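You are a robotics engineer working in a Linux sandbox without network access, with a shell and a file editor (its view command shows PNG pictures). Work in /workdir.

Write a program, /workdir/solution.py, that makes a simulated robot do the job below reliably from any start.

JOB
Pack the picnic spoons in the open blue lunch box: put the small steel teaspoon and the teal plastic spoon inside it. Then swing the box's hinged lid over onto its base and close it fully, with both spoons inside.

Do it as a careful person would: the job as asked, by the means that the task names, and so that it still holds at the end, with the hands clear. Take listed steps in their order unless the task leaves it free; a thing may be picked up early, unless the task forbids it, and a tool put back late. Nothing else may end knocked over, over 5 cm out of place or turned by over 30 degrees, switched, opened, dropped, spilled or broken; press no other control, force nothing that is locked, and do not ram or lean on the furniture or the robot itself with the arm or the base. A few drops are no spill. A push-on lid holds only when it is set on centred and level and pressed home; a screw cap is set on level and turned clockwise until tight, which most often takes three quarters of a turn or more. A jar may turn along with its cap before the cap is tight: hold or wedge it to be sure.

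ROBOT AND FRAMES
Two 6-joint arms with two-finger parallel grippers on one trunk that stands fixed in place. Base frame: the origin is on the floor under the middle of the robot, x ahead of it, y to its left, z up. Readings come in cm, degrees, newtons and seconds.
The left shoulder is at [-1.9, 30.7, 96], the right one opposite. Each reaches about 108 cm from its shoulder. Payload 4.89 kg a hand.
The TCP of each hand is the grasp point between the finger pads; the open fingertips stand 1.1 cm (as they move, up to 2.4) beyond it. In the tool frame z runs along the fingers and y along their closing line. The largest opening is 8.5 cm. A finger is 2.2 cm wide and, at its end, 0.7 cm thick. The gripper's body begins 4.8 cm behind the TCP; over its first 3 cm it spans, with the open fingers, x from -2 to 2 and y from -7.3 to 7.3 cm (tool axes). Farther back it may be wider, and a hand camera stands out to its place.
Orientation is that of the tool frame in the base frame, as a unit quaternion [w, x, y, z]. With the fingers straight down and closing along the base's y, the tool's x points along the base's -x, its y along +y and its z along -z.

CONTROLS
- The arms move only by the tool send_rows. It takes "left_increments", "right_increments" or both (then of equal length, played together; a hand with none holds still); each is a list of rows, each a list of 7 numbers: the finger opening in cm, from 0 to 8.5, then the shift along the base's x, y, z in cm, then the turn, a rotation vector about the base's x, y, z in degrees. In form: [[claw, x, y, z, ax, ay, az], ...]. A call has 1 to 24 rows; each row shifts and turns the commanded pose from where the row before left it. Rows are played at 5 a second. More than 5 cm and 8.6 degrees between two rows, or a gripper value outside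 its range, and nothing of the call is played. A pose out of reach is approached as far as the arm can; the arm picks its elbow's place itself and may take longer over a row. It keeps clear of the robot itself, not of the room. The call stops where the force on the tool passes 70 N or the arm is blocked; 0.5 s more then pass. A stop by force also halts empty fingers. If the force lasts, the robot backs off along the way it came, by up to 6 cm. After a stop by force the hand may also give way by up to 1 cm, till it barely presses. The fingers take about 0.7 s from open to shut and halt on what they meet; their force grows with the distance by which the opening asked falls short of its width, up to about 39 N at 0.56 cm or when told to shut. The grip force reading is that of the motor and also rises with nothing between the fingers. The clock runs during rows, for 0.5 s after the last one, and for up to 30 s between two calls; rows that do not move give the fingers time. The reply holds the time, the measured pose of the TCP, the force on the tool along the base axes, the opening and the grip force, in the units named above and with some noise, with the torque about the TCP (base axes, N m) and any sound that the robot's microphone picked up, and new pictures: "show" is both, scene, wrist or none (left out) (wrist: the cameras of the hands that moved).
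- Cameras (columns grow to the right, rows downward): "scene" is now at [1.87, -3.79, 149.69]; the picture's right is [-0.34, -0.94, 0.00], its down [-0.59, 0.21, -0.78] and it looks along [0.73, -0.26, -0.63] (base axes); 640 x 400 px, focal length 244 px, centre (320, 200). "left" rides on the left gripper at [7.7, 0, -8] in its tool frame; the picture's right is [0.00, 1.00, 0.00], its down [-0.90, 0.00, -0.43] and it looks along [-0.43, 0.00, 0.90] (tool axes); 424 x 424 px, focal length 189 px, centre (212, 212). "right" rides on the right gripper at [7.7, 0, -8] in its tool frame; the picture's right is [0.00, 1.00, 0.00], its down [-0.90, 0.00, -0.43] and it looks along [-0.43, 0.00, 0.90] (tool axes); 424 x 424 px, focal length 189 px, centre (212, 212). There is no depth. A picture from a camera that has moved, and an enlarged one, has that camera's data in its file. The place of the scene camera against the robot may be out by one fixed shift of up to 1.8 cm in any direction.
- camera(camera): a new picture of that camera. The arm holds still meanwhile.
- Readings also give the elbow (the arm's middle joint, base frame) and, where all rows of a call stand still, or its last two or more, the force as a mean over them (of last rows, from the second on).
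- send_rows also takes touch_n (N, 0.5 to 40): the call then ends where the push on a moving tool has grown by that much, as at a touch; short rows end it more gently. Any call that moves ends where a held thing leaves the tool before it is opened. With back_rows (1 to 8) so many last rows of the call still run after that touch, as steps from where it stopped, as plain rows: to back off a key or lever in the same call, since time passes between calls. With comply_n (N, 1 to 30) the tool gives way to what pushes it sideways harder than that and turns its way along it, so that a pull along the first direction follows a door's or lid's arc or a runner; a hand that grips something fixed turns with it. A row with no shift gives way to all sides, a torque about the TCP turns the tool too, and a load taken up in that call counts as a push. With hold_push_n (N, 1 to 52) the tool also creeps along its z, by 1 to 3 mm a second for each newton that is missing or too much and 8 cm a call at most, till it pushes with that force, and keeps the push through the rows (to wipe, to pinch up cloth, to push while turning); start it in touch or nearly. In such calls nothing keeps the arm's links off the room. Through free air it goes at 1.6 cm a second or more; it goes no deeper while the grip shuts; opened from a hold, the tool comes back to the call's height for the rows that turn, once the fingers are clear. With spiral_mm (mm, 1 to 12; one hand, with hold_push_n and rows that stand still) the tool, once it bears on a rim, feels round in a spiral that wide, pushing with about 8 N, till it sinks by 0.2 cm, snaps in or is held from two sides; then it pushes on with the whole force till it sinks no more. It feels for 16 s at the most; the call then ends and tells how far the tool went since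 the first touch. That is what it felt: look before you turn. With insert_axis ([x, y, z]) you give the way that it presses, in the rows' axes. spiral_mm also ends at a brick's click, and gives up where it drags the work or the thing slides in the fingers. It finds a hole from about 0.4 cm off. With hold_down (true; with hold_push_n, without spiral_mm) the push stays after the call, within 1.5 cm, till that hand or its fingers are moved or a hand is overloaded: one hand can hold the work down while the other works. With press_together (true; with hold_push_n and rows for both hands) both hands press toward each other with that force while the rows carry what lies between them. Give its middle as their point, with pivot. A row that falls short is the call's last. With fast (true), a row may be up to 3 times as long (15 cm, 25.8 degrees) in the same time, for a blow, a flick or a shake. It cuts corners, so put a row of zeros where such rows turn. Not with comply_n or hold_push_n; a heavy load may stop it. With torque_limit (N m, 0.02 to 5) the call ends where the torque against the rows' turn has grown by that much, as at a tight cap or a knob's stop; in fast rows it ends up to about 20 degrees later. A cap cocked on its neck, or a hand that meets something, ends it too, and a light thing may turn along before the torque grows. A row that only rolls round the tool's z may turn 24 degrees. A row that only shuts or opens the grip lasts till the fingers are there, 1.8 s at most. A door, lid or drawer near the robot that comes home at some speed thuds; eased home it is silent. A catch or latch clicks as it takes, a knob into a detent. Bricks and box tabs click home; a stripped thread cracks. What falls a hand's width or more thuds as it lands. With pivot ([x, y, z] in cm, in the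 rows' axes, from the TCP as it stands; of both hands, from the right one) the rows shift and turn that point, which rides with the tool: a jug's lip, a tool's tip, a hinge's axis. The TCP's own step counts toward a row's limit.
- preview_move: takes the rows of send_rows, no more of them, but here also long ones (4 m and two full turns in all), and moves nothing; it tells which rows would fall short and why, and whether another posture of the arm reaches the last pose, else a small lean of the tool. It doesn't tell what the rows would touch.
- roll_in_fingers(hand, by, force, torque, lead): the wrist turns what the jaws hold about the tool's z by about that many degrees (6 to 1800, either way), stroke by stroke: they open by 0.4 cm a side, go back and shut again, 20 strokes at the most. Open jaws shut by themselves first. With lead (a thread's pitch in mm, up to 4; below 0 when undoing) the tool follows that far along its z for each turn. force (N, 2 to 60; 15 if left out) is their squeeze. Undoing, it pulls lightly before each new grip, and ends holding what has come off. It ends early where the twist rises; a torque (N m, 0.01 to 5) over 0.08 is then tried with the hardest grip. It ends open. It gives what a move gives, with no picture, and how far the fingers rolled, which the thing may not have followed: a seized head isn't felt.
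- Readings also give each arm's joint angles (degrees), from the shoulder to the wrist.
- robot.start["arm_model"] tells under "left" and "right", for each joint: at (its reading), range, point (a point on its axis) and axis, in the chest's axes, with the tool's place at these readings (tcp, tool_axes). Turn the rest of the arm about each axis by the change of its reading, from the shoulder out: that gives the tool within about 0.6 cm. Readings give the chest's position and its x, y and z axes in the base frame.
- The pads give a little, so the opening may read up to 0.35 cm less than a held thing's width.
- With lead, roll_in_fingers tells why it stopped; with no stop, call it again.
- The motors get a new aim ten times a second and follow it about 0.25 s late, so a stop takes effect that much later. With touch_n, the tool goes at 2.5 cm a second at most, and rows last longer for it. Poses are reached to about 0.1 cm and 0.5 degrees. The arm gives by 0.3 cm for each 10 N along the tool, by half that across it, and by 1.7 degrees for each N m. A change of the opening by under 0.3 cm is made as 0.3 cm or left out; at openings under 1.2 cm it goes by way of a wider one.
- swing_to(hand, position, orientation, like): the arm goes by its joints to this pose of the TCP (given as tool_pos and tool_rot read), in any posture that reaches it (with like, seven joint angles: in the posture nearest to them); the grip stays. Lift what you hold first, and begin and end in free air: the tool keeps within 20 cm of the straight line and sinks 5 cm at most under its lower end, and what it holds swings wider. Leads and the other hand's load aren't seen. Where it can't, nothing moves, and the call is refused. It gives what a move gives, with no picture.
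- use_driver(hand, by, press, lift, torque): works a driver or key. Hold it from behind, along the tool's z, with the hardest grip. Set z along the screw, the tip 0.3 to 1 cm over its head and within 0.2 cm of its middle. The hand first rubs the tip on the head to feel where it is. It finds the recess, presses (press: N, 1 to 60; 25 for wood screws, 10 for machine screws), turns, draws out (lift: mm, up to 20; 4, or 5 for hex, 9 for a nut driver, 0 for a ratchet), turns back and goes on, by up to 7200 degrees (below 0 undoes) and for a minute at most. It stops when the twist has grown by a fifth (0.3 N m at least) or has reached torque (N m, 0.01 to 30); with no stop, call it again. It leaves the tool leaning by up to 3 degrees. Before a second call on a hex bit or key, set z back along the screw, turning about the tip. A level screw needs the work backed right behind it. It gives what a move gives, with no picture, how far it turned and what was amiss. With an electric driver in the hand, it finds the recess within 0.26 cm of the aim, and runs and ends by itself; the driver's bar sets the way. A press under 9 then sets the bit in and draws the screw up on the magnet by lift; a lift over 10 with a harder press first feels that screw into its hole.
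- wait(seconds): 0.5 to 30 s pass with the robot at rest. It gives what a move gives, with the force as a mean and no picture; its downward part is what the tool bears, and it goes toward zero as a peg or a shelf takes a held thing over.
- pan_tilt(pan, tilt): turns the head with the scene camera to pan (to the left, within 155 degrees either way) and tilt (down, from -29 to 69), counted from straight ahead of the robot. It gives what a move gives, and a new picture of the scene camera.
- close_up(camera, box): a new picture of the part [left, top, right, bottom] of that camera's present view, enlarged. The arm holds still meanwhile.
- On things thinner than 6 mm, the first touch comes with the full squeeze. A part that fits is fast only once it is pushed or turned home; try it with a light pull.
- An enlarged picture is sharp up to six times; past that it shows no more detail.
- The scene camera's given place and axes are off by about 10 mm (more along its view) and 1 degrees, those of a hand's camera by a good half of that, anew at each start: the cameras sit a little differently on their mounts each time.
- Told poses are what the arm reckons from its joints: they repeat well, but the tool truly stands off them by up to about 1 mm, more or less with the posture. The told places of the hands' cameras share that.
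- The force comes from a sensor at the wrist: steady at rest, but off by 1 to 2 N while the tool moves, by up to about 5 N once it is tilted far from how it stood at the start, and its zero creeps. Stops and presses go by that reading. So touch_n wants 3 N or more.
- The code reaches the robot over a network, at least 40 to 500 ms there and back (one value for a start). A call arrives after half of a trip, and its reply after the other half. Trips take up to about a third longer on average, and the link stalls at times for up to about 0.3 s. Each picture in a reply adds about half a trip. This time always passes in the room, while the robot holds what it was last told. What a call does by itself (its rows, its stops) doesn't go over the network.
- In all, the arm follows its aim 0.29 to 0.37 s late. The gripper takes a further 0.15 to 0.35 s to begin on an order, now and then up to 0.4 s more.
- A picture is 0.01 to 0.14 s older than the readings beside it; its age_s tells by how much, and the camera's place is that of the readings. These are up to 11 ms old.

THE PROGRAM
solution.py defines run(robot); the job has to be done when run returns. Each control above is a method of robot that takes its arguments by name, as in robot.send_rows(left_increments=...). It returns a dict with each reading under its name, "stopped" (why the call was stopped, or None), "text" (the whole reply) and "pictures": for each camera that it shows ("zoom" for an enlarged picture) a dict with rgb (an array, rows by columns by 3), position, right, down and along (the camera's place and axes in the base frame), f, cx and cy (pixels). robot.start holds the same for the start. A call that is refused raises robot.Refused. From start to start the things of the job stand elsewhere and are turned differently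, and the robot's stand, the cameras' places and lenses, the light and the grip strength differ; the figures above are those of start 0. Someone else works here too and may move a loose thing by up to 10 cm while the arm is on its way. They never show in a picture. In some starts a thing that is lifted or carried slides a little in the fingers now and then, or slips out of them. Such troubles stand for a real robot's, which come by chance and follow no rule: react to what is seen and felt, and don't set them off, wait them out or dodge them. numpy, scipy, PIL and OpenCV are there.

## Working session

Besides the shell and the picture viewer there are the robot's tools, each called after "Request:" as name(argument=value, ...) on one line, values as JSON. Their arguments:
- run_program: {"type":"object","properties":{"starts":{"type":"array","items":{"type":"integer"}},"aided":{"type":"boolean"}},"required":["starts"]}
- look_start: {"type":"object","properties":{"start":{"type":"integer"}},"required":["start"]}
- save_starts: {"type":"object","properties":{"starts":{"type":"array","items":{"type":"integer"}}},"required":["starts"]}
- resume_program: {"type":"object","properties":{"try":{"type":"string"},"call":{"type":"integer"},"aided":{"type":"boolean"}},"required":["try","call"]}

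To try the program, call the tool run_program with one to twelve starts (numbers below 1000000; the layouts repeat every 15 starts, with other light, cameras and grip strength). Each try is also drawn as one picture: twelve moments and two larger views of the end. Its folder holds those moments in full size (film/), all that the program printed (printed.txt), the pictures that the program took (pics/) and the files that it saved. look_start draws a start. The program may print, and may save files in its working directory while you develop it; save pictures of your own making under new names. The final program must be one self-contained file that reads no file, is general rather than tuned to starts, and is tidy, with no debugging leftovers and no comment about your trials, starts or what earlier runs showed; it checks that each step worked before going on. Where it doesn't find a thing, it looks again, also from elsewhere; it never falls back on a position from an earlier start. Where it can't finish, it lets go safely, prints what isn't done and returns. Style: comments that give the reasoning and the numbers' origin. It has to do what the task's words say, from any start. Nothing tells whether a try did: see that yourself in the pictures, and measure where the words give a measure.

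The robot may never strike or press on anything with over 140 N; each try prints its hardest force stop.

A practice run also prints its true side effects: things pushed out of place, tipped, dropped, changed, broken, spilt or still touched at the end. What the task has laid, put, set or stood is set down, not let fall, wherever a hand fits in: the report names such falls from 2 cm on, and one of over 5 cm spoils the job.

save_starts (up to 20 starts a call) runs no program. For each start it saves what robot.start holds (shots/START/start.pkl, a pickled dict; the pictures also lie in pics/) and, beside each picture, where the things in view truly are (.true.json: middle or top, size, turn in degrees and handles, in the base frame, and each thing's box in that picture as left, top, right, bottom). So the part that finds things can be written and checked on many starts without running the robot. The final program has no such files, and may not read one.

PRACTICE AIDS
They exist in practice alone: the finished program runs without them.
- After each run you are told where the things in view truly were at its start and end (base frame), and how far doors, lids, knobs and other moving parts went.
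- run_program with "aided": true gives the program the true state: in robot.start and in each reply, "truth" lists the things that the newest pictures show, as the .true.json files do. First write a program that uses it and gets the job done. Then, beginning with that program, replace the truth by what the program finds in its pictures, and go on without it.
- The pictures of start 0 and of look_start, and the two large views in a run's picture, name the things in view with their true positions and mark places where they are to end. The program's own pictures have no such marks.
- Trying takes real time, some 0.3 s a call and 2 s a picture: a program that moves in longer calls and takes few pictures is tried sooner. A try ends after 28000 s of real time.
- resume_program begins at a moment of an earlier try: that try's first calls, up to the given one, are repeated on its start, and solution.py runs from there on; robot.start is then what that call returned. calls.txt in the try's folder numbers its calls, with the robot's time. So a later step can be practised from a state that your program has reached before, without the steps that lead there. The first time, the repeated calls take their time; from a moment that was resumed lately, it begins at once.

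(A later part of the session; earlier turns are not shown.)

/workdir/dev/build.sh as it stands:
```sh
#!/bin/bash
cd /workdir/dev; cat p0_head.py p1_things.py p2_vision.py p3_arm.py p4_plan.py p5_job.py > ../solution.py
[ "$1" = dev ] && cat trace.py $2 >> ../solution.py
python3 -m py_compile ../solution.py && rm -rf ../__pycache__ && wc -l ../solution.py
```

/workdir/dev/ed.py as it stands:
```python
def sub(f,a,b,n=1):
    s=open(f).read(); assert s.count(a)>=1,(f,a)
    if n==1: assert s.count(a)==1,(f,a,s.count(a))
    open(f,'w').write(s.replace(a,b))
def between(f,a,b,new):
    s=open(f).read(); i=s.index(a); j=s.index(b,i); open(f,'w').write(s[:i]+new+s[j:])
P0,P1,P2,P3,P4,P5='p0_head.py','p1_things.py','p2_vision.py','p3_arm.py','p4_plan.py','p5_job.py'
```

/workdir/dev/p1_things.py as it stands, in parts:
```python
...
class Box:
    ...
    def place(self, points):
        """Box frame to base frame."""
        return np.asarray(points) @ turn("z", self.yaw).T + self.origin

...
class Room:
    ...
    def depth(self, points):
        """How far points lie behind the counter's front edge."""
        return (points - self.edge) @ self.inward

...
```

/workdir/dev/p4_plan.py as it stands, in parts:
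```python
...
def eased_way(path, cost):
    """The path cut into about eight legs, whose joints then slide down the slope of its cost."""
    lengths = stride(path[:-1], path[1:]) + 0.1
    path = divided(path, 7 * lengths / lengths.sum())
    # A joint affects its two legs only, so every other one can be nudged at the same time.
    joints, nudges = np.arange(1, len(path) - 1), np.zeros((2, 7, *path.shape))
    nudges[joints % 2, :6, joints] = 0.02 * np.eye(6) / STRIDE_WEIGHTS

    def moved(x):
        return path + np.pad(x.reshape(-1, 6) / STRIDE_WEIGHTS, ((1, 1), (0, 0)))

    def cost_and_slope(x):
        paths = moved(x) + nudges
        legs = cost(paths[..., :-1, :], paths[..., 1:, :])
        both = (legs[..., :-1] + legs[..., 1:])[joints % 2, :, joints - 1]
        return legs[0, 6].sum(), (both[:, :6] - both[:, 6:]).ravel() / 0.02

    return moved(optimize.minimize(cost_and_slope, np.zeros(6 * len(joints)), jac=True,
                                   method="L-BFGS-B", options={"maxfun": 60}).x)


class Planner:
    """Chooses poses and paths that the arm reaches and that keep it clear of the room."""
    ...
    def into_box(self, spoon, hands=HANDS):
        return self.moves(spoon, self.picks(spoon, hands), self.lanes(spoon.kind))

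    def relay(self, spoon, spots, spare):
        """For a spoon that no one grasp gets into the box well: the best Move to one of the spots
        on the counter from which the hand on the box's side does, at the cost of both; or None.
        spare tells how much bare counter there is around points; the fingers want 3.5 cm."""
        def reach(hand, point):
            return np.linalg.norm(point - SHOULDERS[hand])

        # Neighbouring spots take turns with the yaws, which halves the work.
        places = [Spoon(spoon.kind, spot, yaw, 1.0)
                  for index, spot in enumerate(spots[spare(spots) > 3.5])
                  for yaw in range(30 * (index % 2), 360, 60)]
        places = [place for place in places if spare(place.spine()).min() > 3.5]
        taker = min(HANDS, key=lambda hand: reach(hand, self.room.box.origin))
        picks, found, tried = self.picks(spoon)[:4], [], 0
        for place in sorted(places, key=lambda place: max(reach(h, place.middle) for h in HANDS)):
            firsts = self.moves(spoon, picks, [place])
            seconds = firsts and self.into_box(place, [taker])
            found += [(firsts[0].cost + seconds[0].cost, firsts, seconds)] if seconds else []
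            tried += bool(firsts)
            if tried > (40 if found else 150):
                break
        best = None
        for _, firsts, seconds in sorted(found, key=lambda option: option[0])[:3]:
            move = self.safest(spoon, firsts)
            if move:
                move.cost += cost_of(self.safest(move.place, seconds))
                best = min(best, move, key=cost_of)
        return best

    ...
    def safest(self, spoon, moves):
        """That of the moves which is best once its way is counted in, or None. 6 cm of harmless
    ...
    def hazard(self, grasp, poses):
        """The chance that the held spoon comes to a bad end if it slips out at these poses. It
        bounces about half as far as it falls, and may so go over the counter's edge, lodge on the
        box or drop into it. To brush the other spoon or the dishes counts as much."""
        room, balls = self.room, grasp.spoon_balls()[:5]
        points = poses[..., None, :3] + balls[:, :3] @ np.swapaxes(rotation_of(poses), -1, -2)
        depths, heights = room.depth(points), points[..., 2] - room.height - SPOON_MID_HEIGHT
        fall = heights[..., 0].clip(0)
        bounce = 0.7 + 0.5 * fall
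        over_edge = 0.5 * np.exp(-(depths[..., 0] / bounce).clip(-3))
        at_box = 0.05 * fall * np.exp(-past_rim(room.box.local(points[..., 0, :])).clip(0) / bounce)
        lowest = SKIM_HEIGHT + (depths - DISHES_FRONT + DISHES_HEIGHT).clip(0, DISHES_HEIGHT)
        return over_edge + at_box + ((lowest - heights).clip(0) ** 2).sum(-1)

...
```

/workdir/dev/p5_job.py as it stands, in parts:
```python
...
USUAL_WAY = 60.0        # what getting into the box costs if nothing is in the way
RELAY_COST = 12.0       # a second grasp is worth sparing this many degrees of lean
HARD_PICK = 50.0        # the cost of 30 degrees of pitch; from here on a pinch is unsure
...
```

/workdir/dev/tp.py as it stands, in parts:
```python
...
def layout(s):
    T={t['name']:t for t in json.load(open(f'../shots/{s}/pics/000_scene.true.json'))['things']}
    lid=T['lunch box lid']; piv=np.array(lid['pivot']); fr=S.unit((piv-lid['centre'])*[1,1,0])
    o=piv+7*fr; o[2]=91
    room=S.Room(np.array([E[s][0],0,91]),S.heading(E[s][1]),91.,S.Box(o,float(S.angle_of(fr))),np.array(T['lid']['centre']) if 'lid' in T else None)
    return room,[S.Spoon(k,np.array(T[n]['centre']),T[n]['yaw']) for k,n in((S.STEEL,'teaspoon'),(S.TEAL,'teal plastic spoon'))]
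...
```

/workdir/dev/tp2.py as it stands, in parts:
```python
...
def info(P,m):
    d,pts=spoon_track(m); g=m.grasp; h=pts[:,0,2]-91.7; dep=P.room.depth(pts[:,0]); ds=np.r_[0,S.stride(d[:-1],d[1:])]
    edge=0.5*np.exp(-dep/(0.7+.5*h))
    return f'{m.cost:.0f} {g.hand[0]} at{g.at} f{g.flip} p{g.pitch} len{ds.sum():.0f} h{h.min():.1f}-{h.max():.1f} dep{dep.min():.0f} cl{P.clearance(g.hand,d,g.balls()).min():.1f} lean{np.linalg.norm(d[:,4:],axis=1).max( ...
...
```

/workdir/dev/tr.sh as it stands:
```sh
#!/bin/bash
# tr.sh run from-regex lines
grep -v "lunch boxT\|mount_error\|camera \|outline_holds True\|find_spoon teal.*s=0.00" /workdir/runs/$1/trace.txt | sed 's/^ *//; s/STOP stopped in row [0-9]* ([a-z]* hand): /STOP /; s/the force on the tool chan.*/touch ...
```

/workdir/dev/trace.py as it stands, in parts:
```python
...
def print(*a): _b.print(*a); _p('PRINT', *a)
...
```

View /workdir/v/a.png

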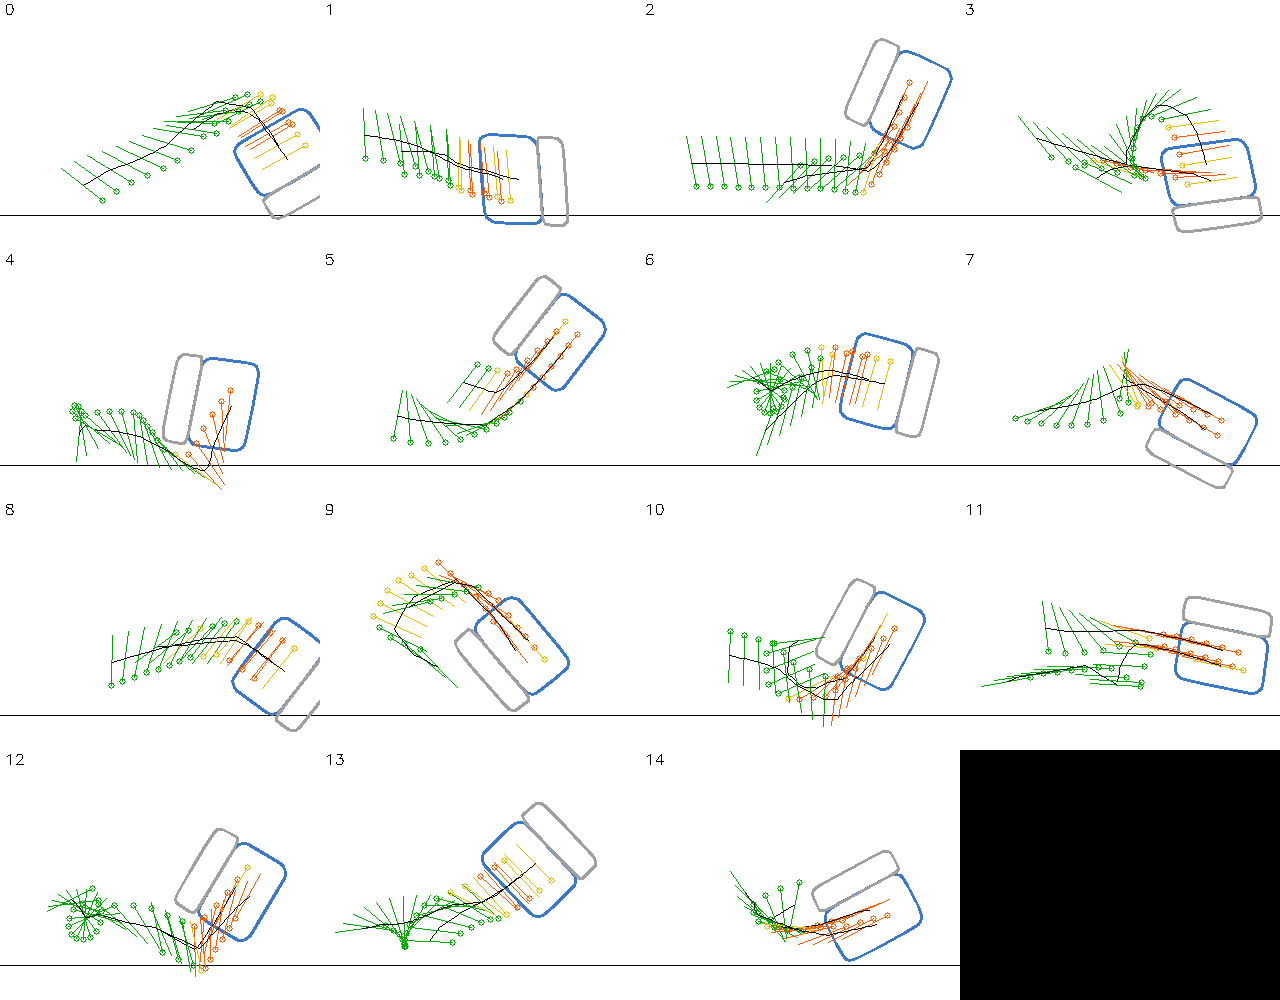

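```bash
cd /workdir/dev; cat > e.py <<'EOF'
from ed import *
sub(P4,'over_edge = 0.5 * np.exp(-(depths[..., 0] / bounce).clip(-3))','over_edge = np.exp(-(depths[..., 0] / bounce).clip(-2))')
sub(P4,'''            found += [(firsts[0].cost + seconds[0].cost, firsts, seconds)] if seconds else []
''','''            if seconds:
                near_edge = 3 * max(10 - self.room.depth(place.middle), 0)
                found.append((firsts[0].cost + seconds[0].cost + near_edge, firsts, seconds))
''')
EOF
python3 e.py; cat > t24.py <<'EOF'
from tp2 import *
import scipy.optimize as O
mini=O.minimize
def one(a):
    s,i,pos=a
    room,sp=layout(s); P=S.Planner(room); x=sp[i]; out=[]
    if pos: x=S.replace(x,middle=np.array([*pos[:2],91.7]),yaw=pos[2])
    for m in P.into_box(x)[:3]:
        line=f'{s} {pos} local {m.cost:.0f}'
        for mf in (60,200):
            def mm(*a,**k):
                k['options']={'maxfun':mf}; r=mini(*a,**k); n.append(r.nfev); return r
            n=[]; S.optimize.minimize=mm
            r=P.safest(x,[m]); line+=f'\n     {n} '+(info(P,r) if r else 'none')
        out.append(line)
    return '\n'.join(out)
with Pool(2) as p:
    for r in p.map(one,[(3,1,None),(4,1,None),(4,1,(86,12,90)),(4,0,(87,12,0)),(12,1,None),(10,1,None)],1): print(r)
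EOF
OMP_NUM_THREADS=1 OPENBLAS_NUM_THREADS=1 timeout 570 python3 t24.py
```

```text
3 None local 27
     [67] 75 l at-1.5 f180 p10 len46 h2.5-6.9 dep12 cl1.1 lean19 E0.3 H5.6
     [183] 74 l at-1.5 f180 p10 len46 h2.5-7.0 dep12 cl1.1 lean21 E0.3 H5.5
3 None local 32
     [62] 80 l at-1.5 f0 p-10 len45 h2.5-7.1 dep12 cl1.1 lean19 E0.3 H5.6
     [158] 79 l at-1.5 f0 p-10 len46 h2.5-7.1 dep12 cl1.1 lean19 E0.3 H5.6
3 None local 46
     [61] 81 l at-1.5 f180 p-20 len55 h2.5-7.3 dep12 cl1.1 lean23 E0.1 H3.6
     [110] 81 l at-1.5 f180 p-20 len55 h2.5-7.2 dep12 cl1.1 lean23 E0.1 H3.5
4 None local 76
     [61] 275 l at-1.5 f0 p-30 len58 h2.6-19.5 dep9 cl1.0 lean45 E5.0 H28.8
     [176] 244 l at-1.5 f0 p-30 len56 h2.5-20.2 dep9 cl0.9 lean40 E2.4 H22.5
4 None local 182
     [61] 346 r at-3 f180 p40 len54 h2.8-20.3 dep11 cl0.9 lean49 E2.0 H22.9
     [125] 345 r at-3 f180 p40 len54 h2.8-20.3 dep11 cl0.9 lean48 E1.9 H22.6
4 None local 187
     [61] 877 r at-3 f0 p-40 len71 h2.8-20.2 dep-12 cl1.5 lean41 E43.6 H102.2
     [225] 313 r at-3 f0 p-40 len79 h2.4-7.7 dep2 cl0.8 lean47 E6.1 H23.3
4 (86, 12, 90) local 89
     [61] 642 l at0 f180 p-30 len64 h3.1-22.6 dep-8 cl1.0 lean36 E30.2 H81.5
     [188] 236 l at0 f180 p-30 len53 h2.5-7.6 dep2 cl0.9 lean39 E7.3 H22.3
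4 (86, 12, 90) local 94
     [63] 329 l at0 f0 p30 len91 h2.7-8.4 dep1 cl0.8 lean36 E11.5 H35.1
     [201] 2315 l at0 f0 p30 len119 h2.5-20.9 dep-13 cl1.4 lean42 E2489.4 H451.4
4 (87, 12, 0) local 49
     [65] 1090 r at-3 f180 p20 len64 h2.9-14.9 dep-16 cl1.1 lean23 E70.6 H149.6
     [209] 1090 r at-3 f180 p20 len64 h2.9-14.9 dep-16 cl1.1 lean23 E70.6 H149.6
4 (87, 12, 0) local 54
     [61] 266 r at-3 f0 p-20 len45 h2.5-8.7 dep-3 cl0.8 lean23 E12.1 H30.1
     [201] 191 r at-3 f0 p-20 len58 h2.5-8.0 dep2 cl0.9 lean25 E5.2 H18.8
4 (87, 12, 0) local 85
     [61] 702 l at-3 f0 p-30 len65 h3.0-20.2 dep-12 cl1.5 lean31 E37.7 H90.2
     [177] 253 l at-3 f0 p-30 len55 h2.5-8.9 dep-1 cl0.9 lean30 E8.7 H24.5
12 None local 29
     [62] 96 r at-1.5 f180 p-10 len34 h2.5-7.1 dep4 cl1.0 lean14 E1.5 H8.4
     [128] 96 r at-1.5 f180 p-10 len34 h2.5-7.1 dep4 cl1.0 lean14 E1.4 H8.3
12 None local 41
     [61] 109 r at-1.5 f0 p10 len42 h2.6-7.3 dep6 cl1.1 lean22 E1.3 H7.9
     [102] 109 r at-1.5 f0 p10 len43 h2.6-7.3 dep6 cl1.0 lean23 E1.3 H7.8
12 None local 107
     [80] 171 r at-1.5 f180 p-10 len38 h2.5-6.8 dep6 cl1.1 lean14 E0.9 H8.1
     [195] 170 r at-1.5 f180 p-10 len38 h2.5-6.8 dep6 cl1.1 lean14 E0.9 H8.1
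10 None local 22
     [62] 97 r at-1.5 f180 p10 len51 h2.5-6.8 dep4 cl1.0 lean17 E2.0 H9.1
     [156] 96 r at-1.5 f180 p10 len51 h2.5-6.5 dep4 cl1.0 lean20 E1.9 H8.9
10 None local 23
     [64] 106 l at-3 f0 p0 len51 h2.5-8.3 dep4 cl1.0 lean12 E2.3 H10.3
     [194] 106 l at-3 f0 p0 len51 h2.5-8.2 dep4 cl0.9 lean12 E2.3 H10.2
10 None local 25
     [62] 162 r at-1.5 f180 p10 len67 h2.5-11.2 dep2 cl1.4 lean16 E4.3 H19.5
     [116] 162 r at-1.5 f180 p10 len67 h2.5-11.2 dep2 cl1.4 lean16 E4.3 H19.5
```

```bash
cd /workdir/dev; cat > e.py <<'EOF'
from ed import *
sub(P4,'''        over_edge = np.exp(-(depths[..., 0] / bounce).clip(-2))
''','''        over_edge = np.exp(-depths[..., 0].clip(0) / bounce) + 0.2 * (-depths[..., 0]).clip(0)
''')
sub(P4,'options={"maxfun": 60}).x)','options={"maxfun": 200, "ftol": 5e-5}).x)')
sub(P5,'RELAY_COST = 12.0 ','RELAY_COST = 20.0 ')
EOF
python3 e.py; awk 'length>100 {print FILENAME": "FNR": "length}' p?_*.py; OMP_NUM_THREADS=1 OPENBLAS_NUM_THREADS=1 timeout 570 python3 tp2.py
```

```text
0: | 45 r at-1.5 f180 p0 len33 h2.5-6.7 dep13 cl1.0 lean12 E0.1 H3.9 pick0 5s | 47 r at-1.5 f180 p0 len60 h2.5-7.1 dep7 cl1.1 lean11 E0.1 H3.0 pick0 4s
1: | 49 l at-1.5 f180 p0 len32 h2.5-6.8 dep8 cl1.1 lean13 E0.4 H4.6 pick0 3s | 43 l at-1.5 f180 p0 len37 h2.5-6.9 dep9 cl1.1 lean14 E0.4 H3.6 pick0 4s
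2: | 57 r at-1.5 f180 p0 len42 h2.5-7.0 dep8 cl1.0 lean12 E0.2 H5.1 pick0 8s | RELAY 62 l at-1.5 f180 p | 55 r at-1.5 f180 p0 len30 h2.5-7.1 dep11 cl1.1 lean12 E0.2 H5.3 pick0 28s
3: | 65 r at-1.5 f180 p0 len34 h2.5-6.9 dep8 cl1.1 lean12 E0.6 H6.6 pick0 7s | 75 l at-1.5 f180 p10 len46 h2.5-6.9 dep12 cl1.1 lean19 E0.3 H5.6 pick0 5s
4: | none pickinf 0s | 243 l at-1.5 f0 p-30 len56 h2.5-20.3 dep9 cl1.0 lean38 E2.4 H22.6 pick5 26s
5: | 63 r at-1.5 f180 p10 len31 h2.5-7.5 dep18 cl1.1 lean17 E0.1 H4.9 pick0 7s | RELAY 66 l at-1.5 f180 p | 58 r at-1.5 f180 p0 len26 h2.6-7.2 dep12 cl1.0 lean6 E0.1 H4.9 pick0 26s
6: | 45 r at-1.5 f180 p0 len36 h2.5-6.9 dep8 cl1.1 lean13 E0.0 H3.9 pick0 5s | 54 l at-1.5 f180 p10 len66 h2.5-7.1 dep18 cl1.1 lean19 E0.0 H2.9 pick0 2s
7: | 68 r at-1.5 f180 p-10 len31 h2.6-7.4 dep8 cl1.1 lean16 E0.3 H5.5 pick12 7s | 63 l at-1.5 f180 p0 len50 h2.5-7.5 dep12 cl1.0 lean12 E0.2 H5.2 pick0 6s
8: | 46 r at-1.5 f180 p0 len37 h2.6-6.7 dep10 cl1.0 lean12 E0.1 H4.1 pick0 6s | 42 r at-1.5 f180 p0 len47 h2.5-7.3 dep13 cl1.0 lean14 E0.1 H3.1 pick0 4s
9: | 124 l at-1.5 f0 p0 len84 h2.6-7.7 dep11 cl0.9 lean17 E0.1 H5.4 pick42 61s | 57 l at-1.5 f180 p0 len39 h2.5-7.3 dep18 cl1.0 lean11 E0.0 H4.8 pick0 8s
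10: | 103 r at0 f180 p-10 len47 h2.5-7.4 dep8 cl1.0 lean28 E1.0 H8.0 pick25 7s | 99 r at-1.5 f180 p10 len51 h2.5-6.9 dep4 cl0.9 lean16 E2.1 H9.2 pick5 37s
11: | 68 l at-1.5 f180 p0 len47 h2.6-7.5 dep15 cl1.0 lean20 E0.1 H4.9 pick0 3s | RELAY 60 l at-1.5 f180 p | 54 r at-1.5 f180 p0 len30 h2.5-7.4 dep12 cl1.1 lean12 E0.2 H5.2 pick0 50s
12: | RELAY 112 l at-1.5 f180  | 107 r at-1.5 f180 p-20 len55 h2.5-7.0 dep7 cl0.8 lean34 E1.0 H7.3 pick0 22s | 96 r at-1.5 f180 p-10 len34 h2.5-7.1 dep4 cl1.0 lean14 E1.4 H8.3 pick10 20s
13: | 47 r at-1.5 f180 p0 len37 h2.5-6.8 dep6 cl1.0 lean13 E0.1 H4.0 pick0 17s | 67 l at-1.5 f180 p10 len63 h2.5-7.0 dep9 cl1.0 lean15 E0.1 H3.1 pick0 4s
14: | 106 r at-3 f0 p-10 len44 h2.5-8.0 dep9 cl1.0 lean21 E0.9 H7.7 pick30 10s | 79 l at-1.5 f180 p0 len42 h2.5-6.6 dep7 cl1.0 lean12 E1.3 H7.8 pick0 12s
```

View /workdir/v/a.png

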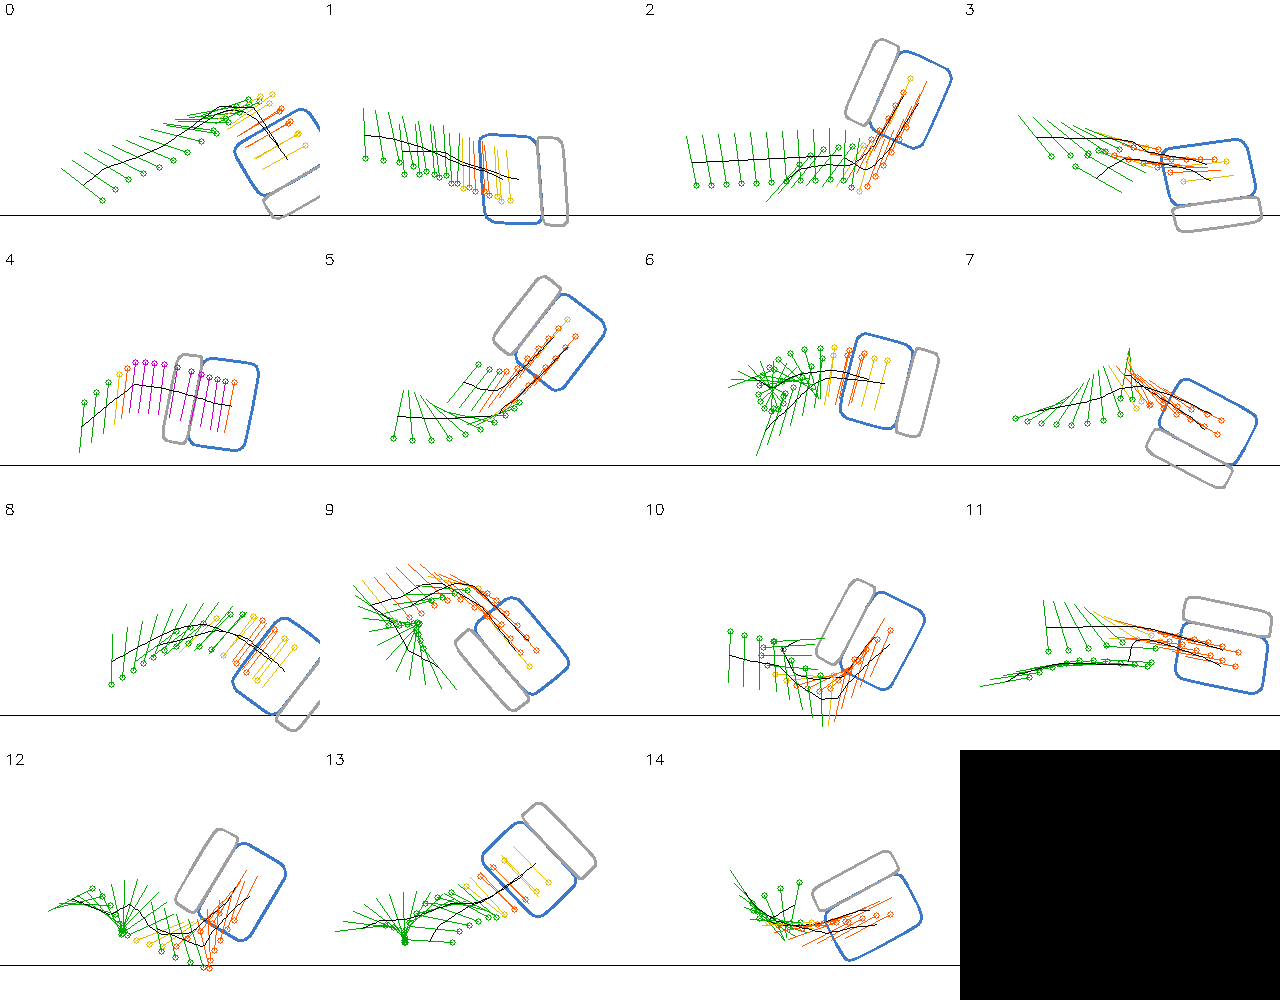

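```bash
cd /workdir/dev; ./build.sh dev
```

```text
1817 ../solution.py
```

Request:
run_program(starts=[40], aided=true)

```text
start 40: the program ran to its end; ended at 332 s after 107 calls; force stops 0; side effects: none; picture: runs/021_start40/film.png
truly, at the start (base frame, cm): teaspoon middle [73.3, 1.9, 91.7], turned 93.0 degrees; lunch box top [72.9, -17.8, 91.4], turned -26.0 degrees; teal plastic spoon middle [69.7, 19.6, 91.7], turned -3.0 degrees; lunch box lid middle [77.9, -7.8, 102.0], turned to 105.0 degrees (shut 0.0, open 105.0)
truly, at the end (base frame, cm): lunch box lid middle [72.8, -18.0, 97.7], turned to -0.0 degrees (shut 0.0, open 105.0); lid middle [82.2, -52.3, 112.0], turned 180.0 degrees
truly, parts that move: lunch box lid turns from 0 (shut) to 105 (open) degrees: 105 at the start, -0 to 105 on the way, -0 at the end; top dish cupboard drawer slides from 0 (shut) to 475 (open) mm: 0 at the start, 0 to 0 on the way, 0 at the end; second dish cupboard drawer slides from 0 (shut) to 475 (open) mm: 0 at the start, 0 to 0 on the way, 0 at the end; left dish cupboard cupboard door turns from 0 (shut) to 94 (open) degrees: 0 at the start, 0 to 0 on the way, 0 at the end
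Trying again: the steel teaspoon slipped out of the fingers.
Trying again: the teal spoon slipped out of the fingers.
Done: both spoons are in the lunch box and its lid is latched.
```

```bash
cd /workdir/dev; ./tr.sh 021_start40 "^pack" 400 | grep -B3 -A14 "^carry" | grep -v "find_\|take_stock"; grep choose_move ../runs/021_start40/trace.txt
```

```text
#24 t72.9 r n1 [73.18, 2.32, 93.62] Fz 1.0 gap 3.19  
#25 t74.5 r n1 [73.18, 2.32, 93.63] Fz 0.9 gap 0.64  
TRUE teaspoon [73.1, 1.9, 91.7] 90.0 1
carry t 74.5
#26 t75.8 r n3 [73.18, 2.31, 96.01] Fz -0.2 gap 0.64  
TRUE teaspoon [73.1, 1.9, 94.1] 90.0 1
#27 t77.7 r n23 [64.91, 3.11, 96.17] Fz 0.5 gap 0.0 STOP the held thing left the tool; the commanded  
TRUE teaspoon [70.5, 4.5, 91.7] 101.0 18
PRINT Trying again: the steel teaspoon slipped out of the fingers.
#28 t81.3 r n10 [73.81, -23.69, 110.33] Fz 0.4 gap 0.0  
pack t 81.3
#30 t90.1 r n24 [62.64, -2.33, 107.37] Fz 0.3 gap 0.0  
#31 t94.4 r n18 [61.29, 20.18, 104.65] Fz 0.4 gap 0.0  
bare_counter t 94.4
--
#38 t138.1 r n1 [67.94, 19.96, 93.6] Fz 1.0 gap 3.19  
#39 t139.4 r n1 [67.94, 19.96, 93.6] Fz 0.9 gap 0.84  
TRUE teal [69.7, 19.8, 91.7] -4.0 4
carry t 139.4
#40 t140.8 r n3 [67.94, 19.87, 96.05] Fz 0.2 gap 0.84  
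TRUE teal [69.7, 19.7, 94.1] -4.0 4
#41 t143.9 r n24 [62.07, -3.02, 95.95] Fz 0.4 gap 0.0 STOP the held thing left the tool; the commanded 
TRUE teaspoon [70.6, 4.5, 91.7] 101.0 18
TRUE teal [63.0, 0.5, 91.6] 12.0 2
PRINT Trying again: the teal spoon slipped out of the fingers.
#42 t147.5 r n11 [75.76, -13.39, 110.23] Fz 0.5 gap 0.0  
pack t 147.5
#44 t153.1 r n9 [69.97, 3.15, 115.48] Fz 0.5 gap 0.0  
#46 t158.5 r n16 [68.75, 2.6, 111.22] Fz 1.0 gap 0.0  
--
#53 t198.2 r n1 [70.69, 3.15, 93.88] Fz 2.2 gap 0.67  
TRUE teaspoon [70.3, 4.4, 91.7] 102.0 19
TRUE teal [63.2, 2.1, 92.2] -5.0 21
carry t 198.2
#54 t199.5 r n3 [70.71, 3.15, 96.0] Fz -0.2 gap 0.64  
TRUE teaspoon [70.3, 4.5, 93.8] 104.0 28
TRUE teal [63.1, 1.7, 91.6] -4.0 1
#55 t204.3 r n20 [75.07, -16.97, 98.63] Fz 0.2 gap 0.64  
TRUE teaspoon [74.0, -16.1, 96.5] 161.0 21
put_in_box t 204.3
TRUE teaspoon [74.0, -16.1, 96.4] 161.0 21
TRUE teaspoon [74.0, -16.1, 96.5] 161.0 21
set_down t 204.3
#58 t208.6 r n18 [75.08, -16.94, 94.28] Fz 1.8 gap 0.64 STOP touch
TRUE teaspoon [74.0, -16.1, 92.2] 161.0 22
TRUE lunch box [72.9, -17.8, 93.2] -26.0 0
#59 t209.6 r n1 [75.09, -16.94, 94.57] Fz 0.5 gap 0.64  
TRUE teaspoon [74.0, -16.1, 92.4] 161.0 22
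--
#72 t260.6 r n1 [62.05, 1.62, 93.45] Fz 0.9 gap 3.19  
#73 t262.1 r n1 [62.05, 1.62, 93.45] Fz 0.8 gap 0.81  
TRUE teal [63.1, 1.6, 91.6] -4.0 2
carry t 262.1
#74 t263.5 r n3 [62.1, 1.54, 95.87] Fz 0.3 gap 0.81  
TRUE teal [63.1, 1.5, 94.1] -4.0 2
#75 t269.0 r n24 [66.66, -12.15, 99.6] Fz 0.6 gap 0.81  
TRUE teal [65.9, -11.3, 97.8] 117.0 9
#76 t271.4 r n8 [73.51, -20.27, 98.55] Fz 0.6 gap 0.81  
TRUE teal [72.4, -20.1, 96.8] 153.0 14
put_in_box t 271.4
set_down t 271.4
#79 t276.0 r n19 [73.51, -20.27, 93.95] Fz 1.9 gap 0.81 STOP touch
TRUE teal [72.4, -20.1, 92.1] 153.0 13
#80 t276.9 r n1 [73.49, -20.28, 94.25] Fz 0.5 gap 0.81  
TRUE teal [72.4, -20.1, 92.4] 153.0 13
#81 t278.5 r n1 [73.49, -20.28, 94.24] Fz 0.4 gap 2.16  
TRUE teal [72.3, -20.2, 92.1] 153.0 1
  choose_move -> move 106 right at0.0 f180 p-10 r0,12 stee[ 74.3 -16.4  92.4] 153 s=0.00  0 h=91.26
  choose_move -> move 108 right at-1.5 f0 p-10 r0,12 teal[ 71.9 -19.8  92. ] 153 s=0.00  0 h=90.94
  choose_move -> move 101 right at-1.5 f180 p-10 r0,12 stee[ 74.2 -16.1  92. ] 154 s=0.00  0 h=90.94
  choose_move -> move 99 right at-1.5 f0 p0 r0,12 teal[ 72.1 -19.9  92. ] 153 s=0.00  1 h=90.94
```

Request:
run_program(starts=[42,30,49,45,46,47,48,51,52,53], aided=true)

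```text
start 42: the program ran to its end; ended at 471 s after 141 calls; force stops 0; side effects: none; picture: runs/022_start42/film.png
truly, at the start (base frame, cm): teaspoon middle [87.8, 23.4, 91.7], turned -58.0 degrees; lunch box top [89.4, -17.7, 91.4], turned -31.0 degrees; teal plastic spoon middle [81.0, 3.5, 91.7], turned -169.0 degrees; lunch box lid middle [95.1, -8.1, 102.0], turned to 105.0 degrees (shut 0.0, open 105.0)
truly, at the end (base frame, cm): lunch box lid middle [89.3, -17.9, 97.7], turned to -0.0 degrees (shut 0.0, open 105.0)
truly, parts that move: lunch box lid turns from 0 (shut) to 105 (open) degrees: 105 at the start, -0 to 105 on the way, -0 at the end; top dish cupboard drawer slides from 0 (shut) to 475 (open) mm: 0 at the start, 0 to 0 on the way, 0 at the end; second dish cupboard drawer slides from 0 (shut) to 475 (open) mm: 0 at the start, 0 to 0 on the way, 0 at the end; left dish cupboard cupboard door turns from 0 (shut) to 94 (open) degrees: 0 at the start, 0 to 0 on the way, 0 at the end
Trying again: the steel teaspoon slipped out of the fingers.
Trying again: the steel teaspoon slipped out of the fingers.
Trying again: the steel teaspoon slipped out of the fingers.
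Done: both spoons are in the lunch box and its lid is latched.

start 30: the program ran to its end; ended at 185 s after 90 calls; force stops 0; side effects: none; picture: runs/022_start30/film.png
truly, at the start (base frame, cm): teaspoon middle [73.6, -5.1, 91.7], turned -99.0 degrees; lunch box top [69.8, -27.3, 91.4], turned 123.0 degrees; teal plastic spoon middle [58.9, 21.0, 91.7], turned -127.0 degrees; lunch box lid middle [60.4, -33.3, 102.0], turned to 105.0 degrees (shut 0.0, open 105.0); lid middle [82.7, -44.5, 112.0], turned -177.0 degrees; lunch box middle [69.8, -27.3, 93.1], turned 123.0 degrees; water bottle middle [82.7, -44.5, 101.6], turned -177.0 degrees
truly, at the end (base frame, cm): lunch box lid middle [70.0, -27.2, 97.7], turned to -0.0 degrees (shut 0.0, open 105.0); lid middle [82.7, -44.5, 112.0], turned -177.0 degrees; lunch box middle [69.8, -27.3, 93.1], turned 123.0 degrees
truly, parts that move: lunch box lid turns from 0 (shut) to 105 (open) degrees: 105 at the start, -0 to 105 on the way, -0 at the end; left dish cupboard cupboard door turns from 0 (shut) to 94 (open) degrees: 0 at the start, 0 to 0 on the way, 0 at the end; top dish cupboard drawer slides from 0 (shut) to 475 (open) mm: 0 at the start, 0 to 0 on the way, 0 at the end; second dish cupboard drawer slides from 0 (shut) to 475 (open) mm: 0 at the start, 0 to 0 on the way, 0 at the end
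Trying again: the fingers missed the steel teaspoon.
Done: both spoons are in the lunch box and its lid is latched.

start 49: the program ran to its end; ended at 550 s after 170 calls; force stops 0; side effects: none; picture: runs/022_start49/film.png
truly, at the start (base frame, cm): teaspoon middle [91.9, 4.1, 91.7], turned -105.0 degrees; lunch box top [92.3, -13.3, 91.4], turned -11.0 degrees; teal plastic spoon middle [87.1, 21.3, 91.6], turned -6.0 degrees; lunch box lid middle [94.4, -2.3, 102.0], turned to 105.0 degrees (shut 0.0, open 105.0)
truly, at the end (base frame, cm): lunch box lid middle [92.2, -13.5, 97.7], turned to -0.0 degrees (shut 0.0, open 105.0)
truly, parts that move: lunch box lid turns from 0 (shut) to 105 (open) degrees: 105 at the start, -0 to 105 on the way, -0 at the end; top dish cupboard drawer slides from 0 (shut) to 475 (open) mm: 0 at the start, 0 to 0 on the way, 0 at the end; second dish cupboard drawer slides from 0 (shut) to 475 (open) mm: 0 at the start, 0 to 0 on the way, 0 at the end; left dish cupboard cupboard door turns from 0 (shut) to 94 (open) degrees: 0 at the start, 0 to 0 on the way, 0 at the end
Trying again: the fingers missed the steel teaspoon.
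Trying again: the teal spoon slipped out of the fingers.
Trying again: the steel teaspoon slipped out of the fingers.
Trying again: the teal spoon slipped out of the fingers.
Done: both spoons are in the lunch box and its lid is latched.

start 45: the program ran to its end; ended at 178 s after 87 calls; force stops 0; side effects: none; picture: runs/022_start45/film.png
truly, at the start (base frame, cm): teaspoon middle [73.6, -5.1, 91.7], turned -99.0 degrees; lunch box top [69.8, -27.3, 91.4], turned 123.0 degrees; teal plastic spoon middle [58.9, 21.0, 91.7], turned -127.0 degrees; lunch box lid middle [60.4, -33.3, 102.0], turned to 105.0 degrees (shut 0.0, open 105.0); lid middle [82.7, -44.5, 112.0], turned -177.0 degrees
truly, at the end (base frame, cm): lunch box lid middle [70.0, -27.2, 97.7], turned to -0.0 degrees (shut 0.0, open 105.0); lid middle [82.7, -44.5, 112.0], turned -177.0 degrees; lunch box middle [69.8, -27.3, 93.1], turned 123.0 degrees
truly, parts that move: lunch box lid turns from 0 (shut) to 105 (open) degrees: 105 at the start, -0 to 105 on the way, -0 at the end; left dish cupboard cupboard door turns from 0 (shut) to 94 (open) degrees: 0 at the start, 0 to 0 on the way, 0 at the end; top dish cupboard drawer slides from 0 (shut) to 475 (open) mm: 0 at the start, 0 to 0 on the way, 0 at the end; second dish cupboard drawer slides from 0 (shut) to 475 (open) mm: 0 at the start, 0 to 0 on the way, 0 at the end
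Trying again: the fingers missed the teal spoon.
Done: both spoons are in the lunch box and its lid is latched.

start 46: the program ran to its end; ended at 161 s after 73 calls; force stops 0; side effects: none; picture: runs/022_start46/film.png
truly, at the start (base frame, cm): teaspoon middle [69.4, 21.5, 91.7], turned -175.0 degrees; lunch box top [65.9, -5.2, 91.4], turned -176.0 degrees; teal plastic spoon middle [72.2, 30.4, 91.7], turned -179.0 degrees; lunch box lid middle [66.7, -16.4, 102.0], turned to 105.0 degrees (shut 0.0, open 105.0); lunch box middle [65.9, -5.2, 93.1], turned -176.0 degrees
truly, at the end (base frame, cm): teal plastic spoon middle [65.6, -3.3, 92.1], turned -176.0 degrees; lunch box lid middle [65.9, -5.0, 97.7], turned to -0.0 degrees (shut 0.0, open 105.0)
truly, parts that move: lunch box lid turns from 0 (shut) to 105 (open) degrees: 105 at the start, -0 to 105 on the way, -0 at the end; top dish cupboard drawer slides from 0 (shut) to 475 (open) mm: 0 at the start, 0 to 0 on the way, 0 at the end; second dish cupboard drawer slides from 0 (shut) to 475 (open) mm: 0 at the start, 0 to 0 on the way, 0 at the end; left dish cupboard cupboard door turns from 0 (shut) to 94 (open) degrees: 0 at the start, 0 to 0 on the way, 0 at the end
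Done: both spoons are in the lunch box and its lid is latched.

start 47: the program ran to its end; ended at 269 s after 112 calls; force stops 0; side effects: none; picture: runs/022_start47/film.png
truly, at the start (base frame, cm): teaspoon middle [58.4, 6.5, 91.7], turned -42.0 degrees; lunch box top [80.9, -24.5, 91.4], turned -23.0 degrees; teal plastic spoon middle [64.2, 28.6, 91.7], turned -168.0 degrees; lunch box lid middle [85.3, -14.2, 102.0], turned to 105.0 degrees (shut 0.0, open 105.0); lid middle [81.0, -41.4, 112.0], turned -178.0 degrees; water bottle middle [81.0, -41.4, 101.6], turned -178.0 degrees
truly, at the end (base frame, cm): lunch box lid middle [80.8, -24.6, 97.7], turned to -0.0 degrees (shut 0.0, open 105.0); lid middle [81.0, -41.4, 112.0], turned -178.0 degrees; water bottle middle [81.0, -41.4, 101.6], turned -178.0 degrees
truly, parts that move: lunch box lid turns from 0 (shut) to 105 (open) degrees: 105 at the start, -0 to 105 on the way, -0 at the end; top dish cupboard drawer slides from 0 (shut) to 475 (open) mm: 0 at the start, 0 to 0 on the way, 0 at the end; left dish cupboard cupboard door turns from 0 (shut) to 94 (open) degrees: 0 at the start, 0 to 0 on the way, 0 at the end; second dish cupboard drawer slides from 0 (shut) to 475 (open) mm: 0 at the start, 0 to 0 on the way, 0 at the end
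Trying again: the fingers missed the steel teaspoon.
Trying again: the teal spoon slipped out of the fingers.
Done: both spoons are in the lunch box and its lid is latched.

start 48: the program ran to its end; ended at 158 s after 79 calls; force stops 0; side effects: none; picture: runs/022_start48/film.png
truly, at the start (base frame, cm): teaspoon middle [72.7, 8.2, 91.7], turned 64.0 degrees; teal plastic spoon middle [81.9, 23.0, 91.7], turned -140.0 degrees; lunch box lid middle [66.2, -21.5, 102.0], turned to 105.0 degrees (shut 0.0, open 105.0)
truly, at the end (base frame, cm): lunch box lid middle [77.2, -19.0, 97.7], turned to -0.0 degrees (shut 0.0, open 105.0)
truly, parts that move: lunch box lid turns from 0 (shut) to 105 (open) degrees: 105 at the start, -0 to 105 on the way, -0 at the end; top dish cupboard drawer slides from 0 (shut) to 475 (open) mm: 0 at the start, 0 to 0 on the way, 0 at the end; left dish cupboard cupboard door turns from 0 (shut) to 94 (open) degrees: 0 at the start, 0 to 0 on the way, 0 at the end; second dish cupboard drawer slides from 0 (shut) to 475 (open) mm: 0 at the start, 0 to 0 on the way, 0 at the end
Done: both spoons are in the lunch box and its lid is latched.

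start 51: the program ran to its end; ended at 177 s after 80 calls; force stops 0; side effects: none; picture: runs/022_start51/film.png
truly, at the start (base frame, cm): teaspoon middle [59.4, 10.7, 91.7], turned -20.0 degrees; lunch box top [74.3, -16.2, 91.4], turned 165.0 degrees; teal plastic spoon middle [74.1, 13.6, 91.7], turned -62.0 degrees; lunch box lid middle [71.5, -27.0, 102.0], turned to 105.0 degrees (shut 0.0, open 105.0); lid middle [81.8, -44.0, 112.0], turned -177.0 degrees; lunch box middle [74.3, -16.2, 93.1], turned 165.0 degrees; water bottle middle [81.8, -44.0, 101.6], turned -177.0 degrees
truly, at the end (base frame, cm): lunch box lid middle [74.4, -15.9, 97.7], turned to -0.0 degrees (shut 0.0, open 105.0); lid middle [81.8, -44.0, 112.0], turned -177.0 degrees
truly, parts that move: lunch box lid turns from 0 (shut) to 105 (open) degrees: 105 at the start, -0 to 105 on the way, -0 at the end; top dish cupboard drawer slides from 0 (shut) to 475 (open) mm: 0 at the start, 0 to 0 on the way, 0 at the end; second dish cupboard drawer slides from 0 (shut) to 475 (open) mm: 0 at the start, 0 to 0 on the way, 0 at the end; left dish cupboard cupboard door turns from 0 (shut) to 94 (open) degrees: 0 at the start, 0 to 0 on the way, 0 at the end
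Done: both spoons are in the lunch box and its lid is latched.

start 52: the program ran to its end; ended at 180 s after 77 calls; force stops 0; side effects: none; picture: runs/022_start52/film.png
truly, at the start (base frame, cm): teaspoon middle [81.8, 1.3, 91.7], turned 166.0 degrees; lunch box top [71.3, -19.0, 91.4], turned 64.0 degrees; teal plastic spoon middle [72.5, 22.3, 91.7], turned 107.0 degrees; lunch box lid middle [61.3, -14.0, 102.0], turned to 105.0 degrees (shut 0.0, open 105.0); lunch box middle [71.3, -19.0, 93.1], turned 64.0 degrees
truly, at the end (base frame, cm): lunch box lid middle [71.3, -19.2, 97.7], turned to -0.0 degrees (shut 0.0, open 105.0)
truly, parts that move: lunch box lid turns from 0 (shut) to 105 (open) degrees: 105 at the start, -0 to 105 on the way, -0 at the end; top dish cupboard drawer slides from 0 (shut) to 475 (open) mm: 0 at the start, 0 to 0 on the way, 0 at the end; left dish cupboard cupboard door turns from 0 (shut) to 94 (open) degrees: 0 at the start, 0 to 0 on the way, 0 at the end; second dish cupboard drawer slides from 0 (shut) to 475 (open) mm: 0 at the start, 0 to 0 on the way, 0 at the end
Done: both spoons are in the lunch box and its lid is latched.

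start 53: the program ran to its end; ended at 231 s after 102 calls; force stops 0; side effects: none; picture: runs/022_start53/film.png
truly, at the start (base frame, cm): teaspoon middle [70.2, 3.4, 91.7], turned -56.0 degrees; lunch box top [64.9, -26.1, 91.4], turned 142.0 degrees; teal plastic spoon middle [66.5, 14.1, 91.7], turned -180.0 degrees; lunch box lid middle [58.0, -34.9, 102.0], turned to 105.0 degrees (shut 0.0, open 105.0); lid middle [79.4, -47.6, 112.0], turned 179.0 degrees; lunch box middle [64.9, -26.1, 93.1], turned 142.0 degrees
truly, at the end (base frame, cm): lunch box lid middle [65.0, -26.0, 97.7], turned to -0.0 degrees (shut 0.0, open 105.0); lid middle [79.4, -47.6, 112.0], turned 179.0 degrees; lunch box middle [64.8, -26.2, 93.1], turned 142.0 degrees; water bottle middle [79.4, -47.6, 101.6], turned 179.0 degrees
truly, parts that move: lunch box lid turns from 0 (shut) to 105 (open) degrees: 105 at the start, -0 to 105 on the way, -0 at the end; top dish cupboard drawer slides from 0 (shut) to 475 (open) mm: 0 at the start, 0 to 0 on the way, 0 at the end; second dish cupboard drawer slides from 0 (shut) to 475 (open) mm: 0 at the start, 0 to 0 on the way, 0 at the end; left dish cupboard cupboard door turns from 0 (shut) to 94 (open) degrees: 0 at the start, 0 to 0 on the way, 0 at the end
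Trying again: the steel teaspoon slipped out of the fingers.
Trying again: the teal spoon slipped out of the fingers.
Done: both spoons are in the lunch box and its lid is latched.
```

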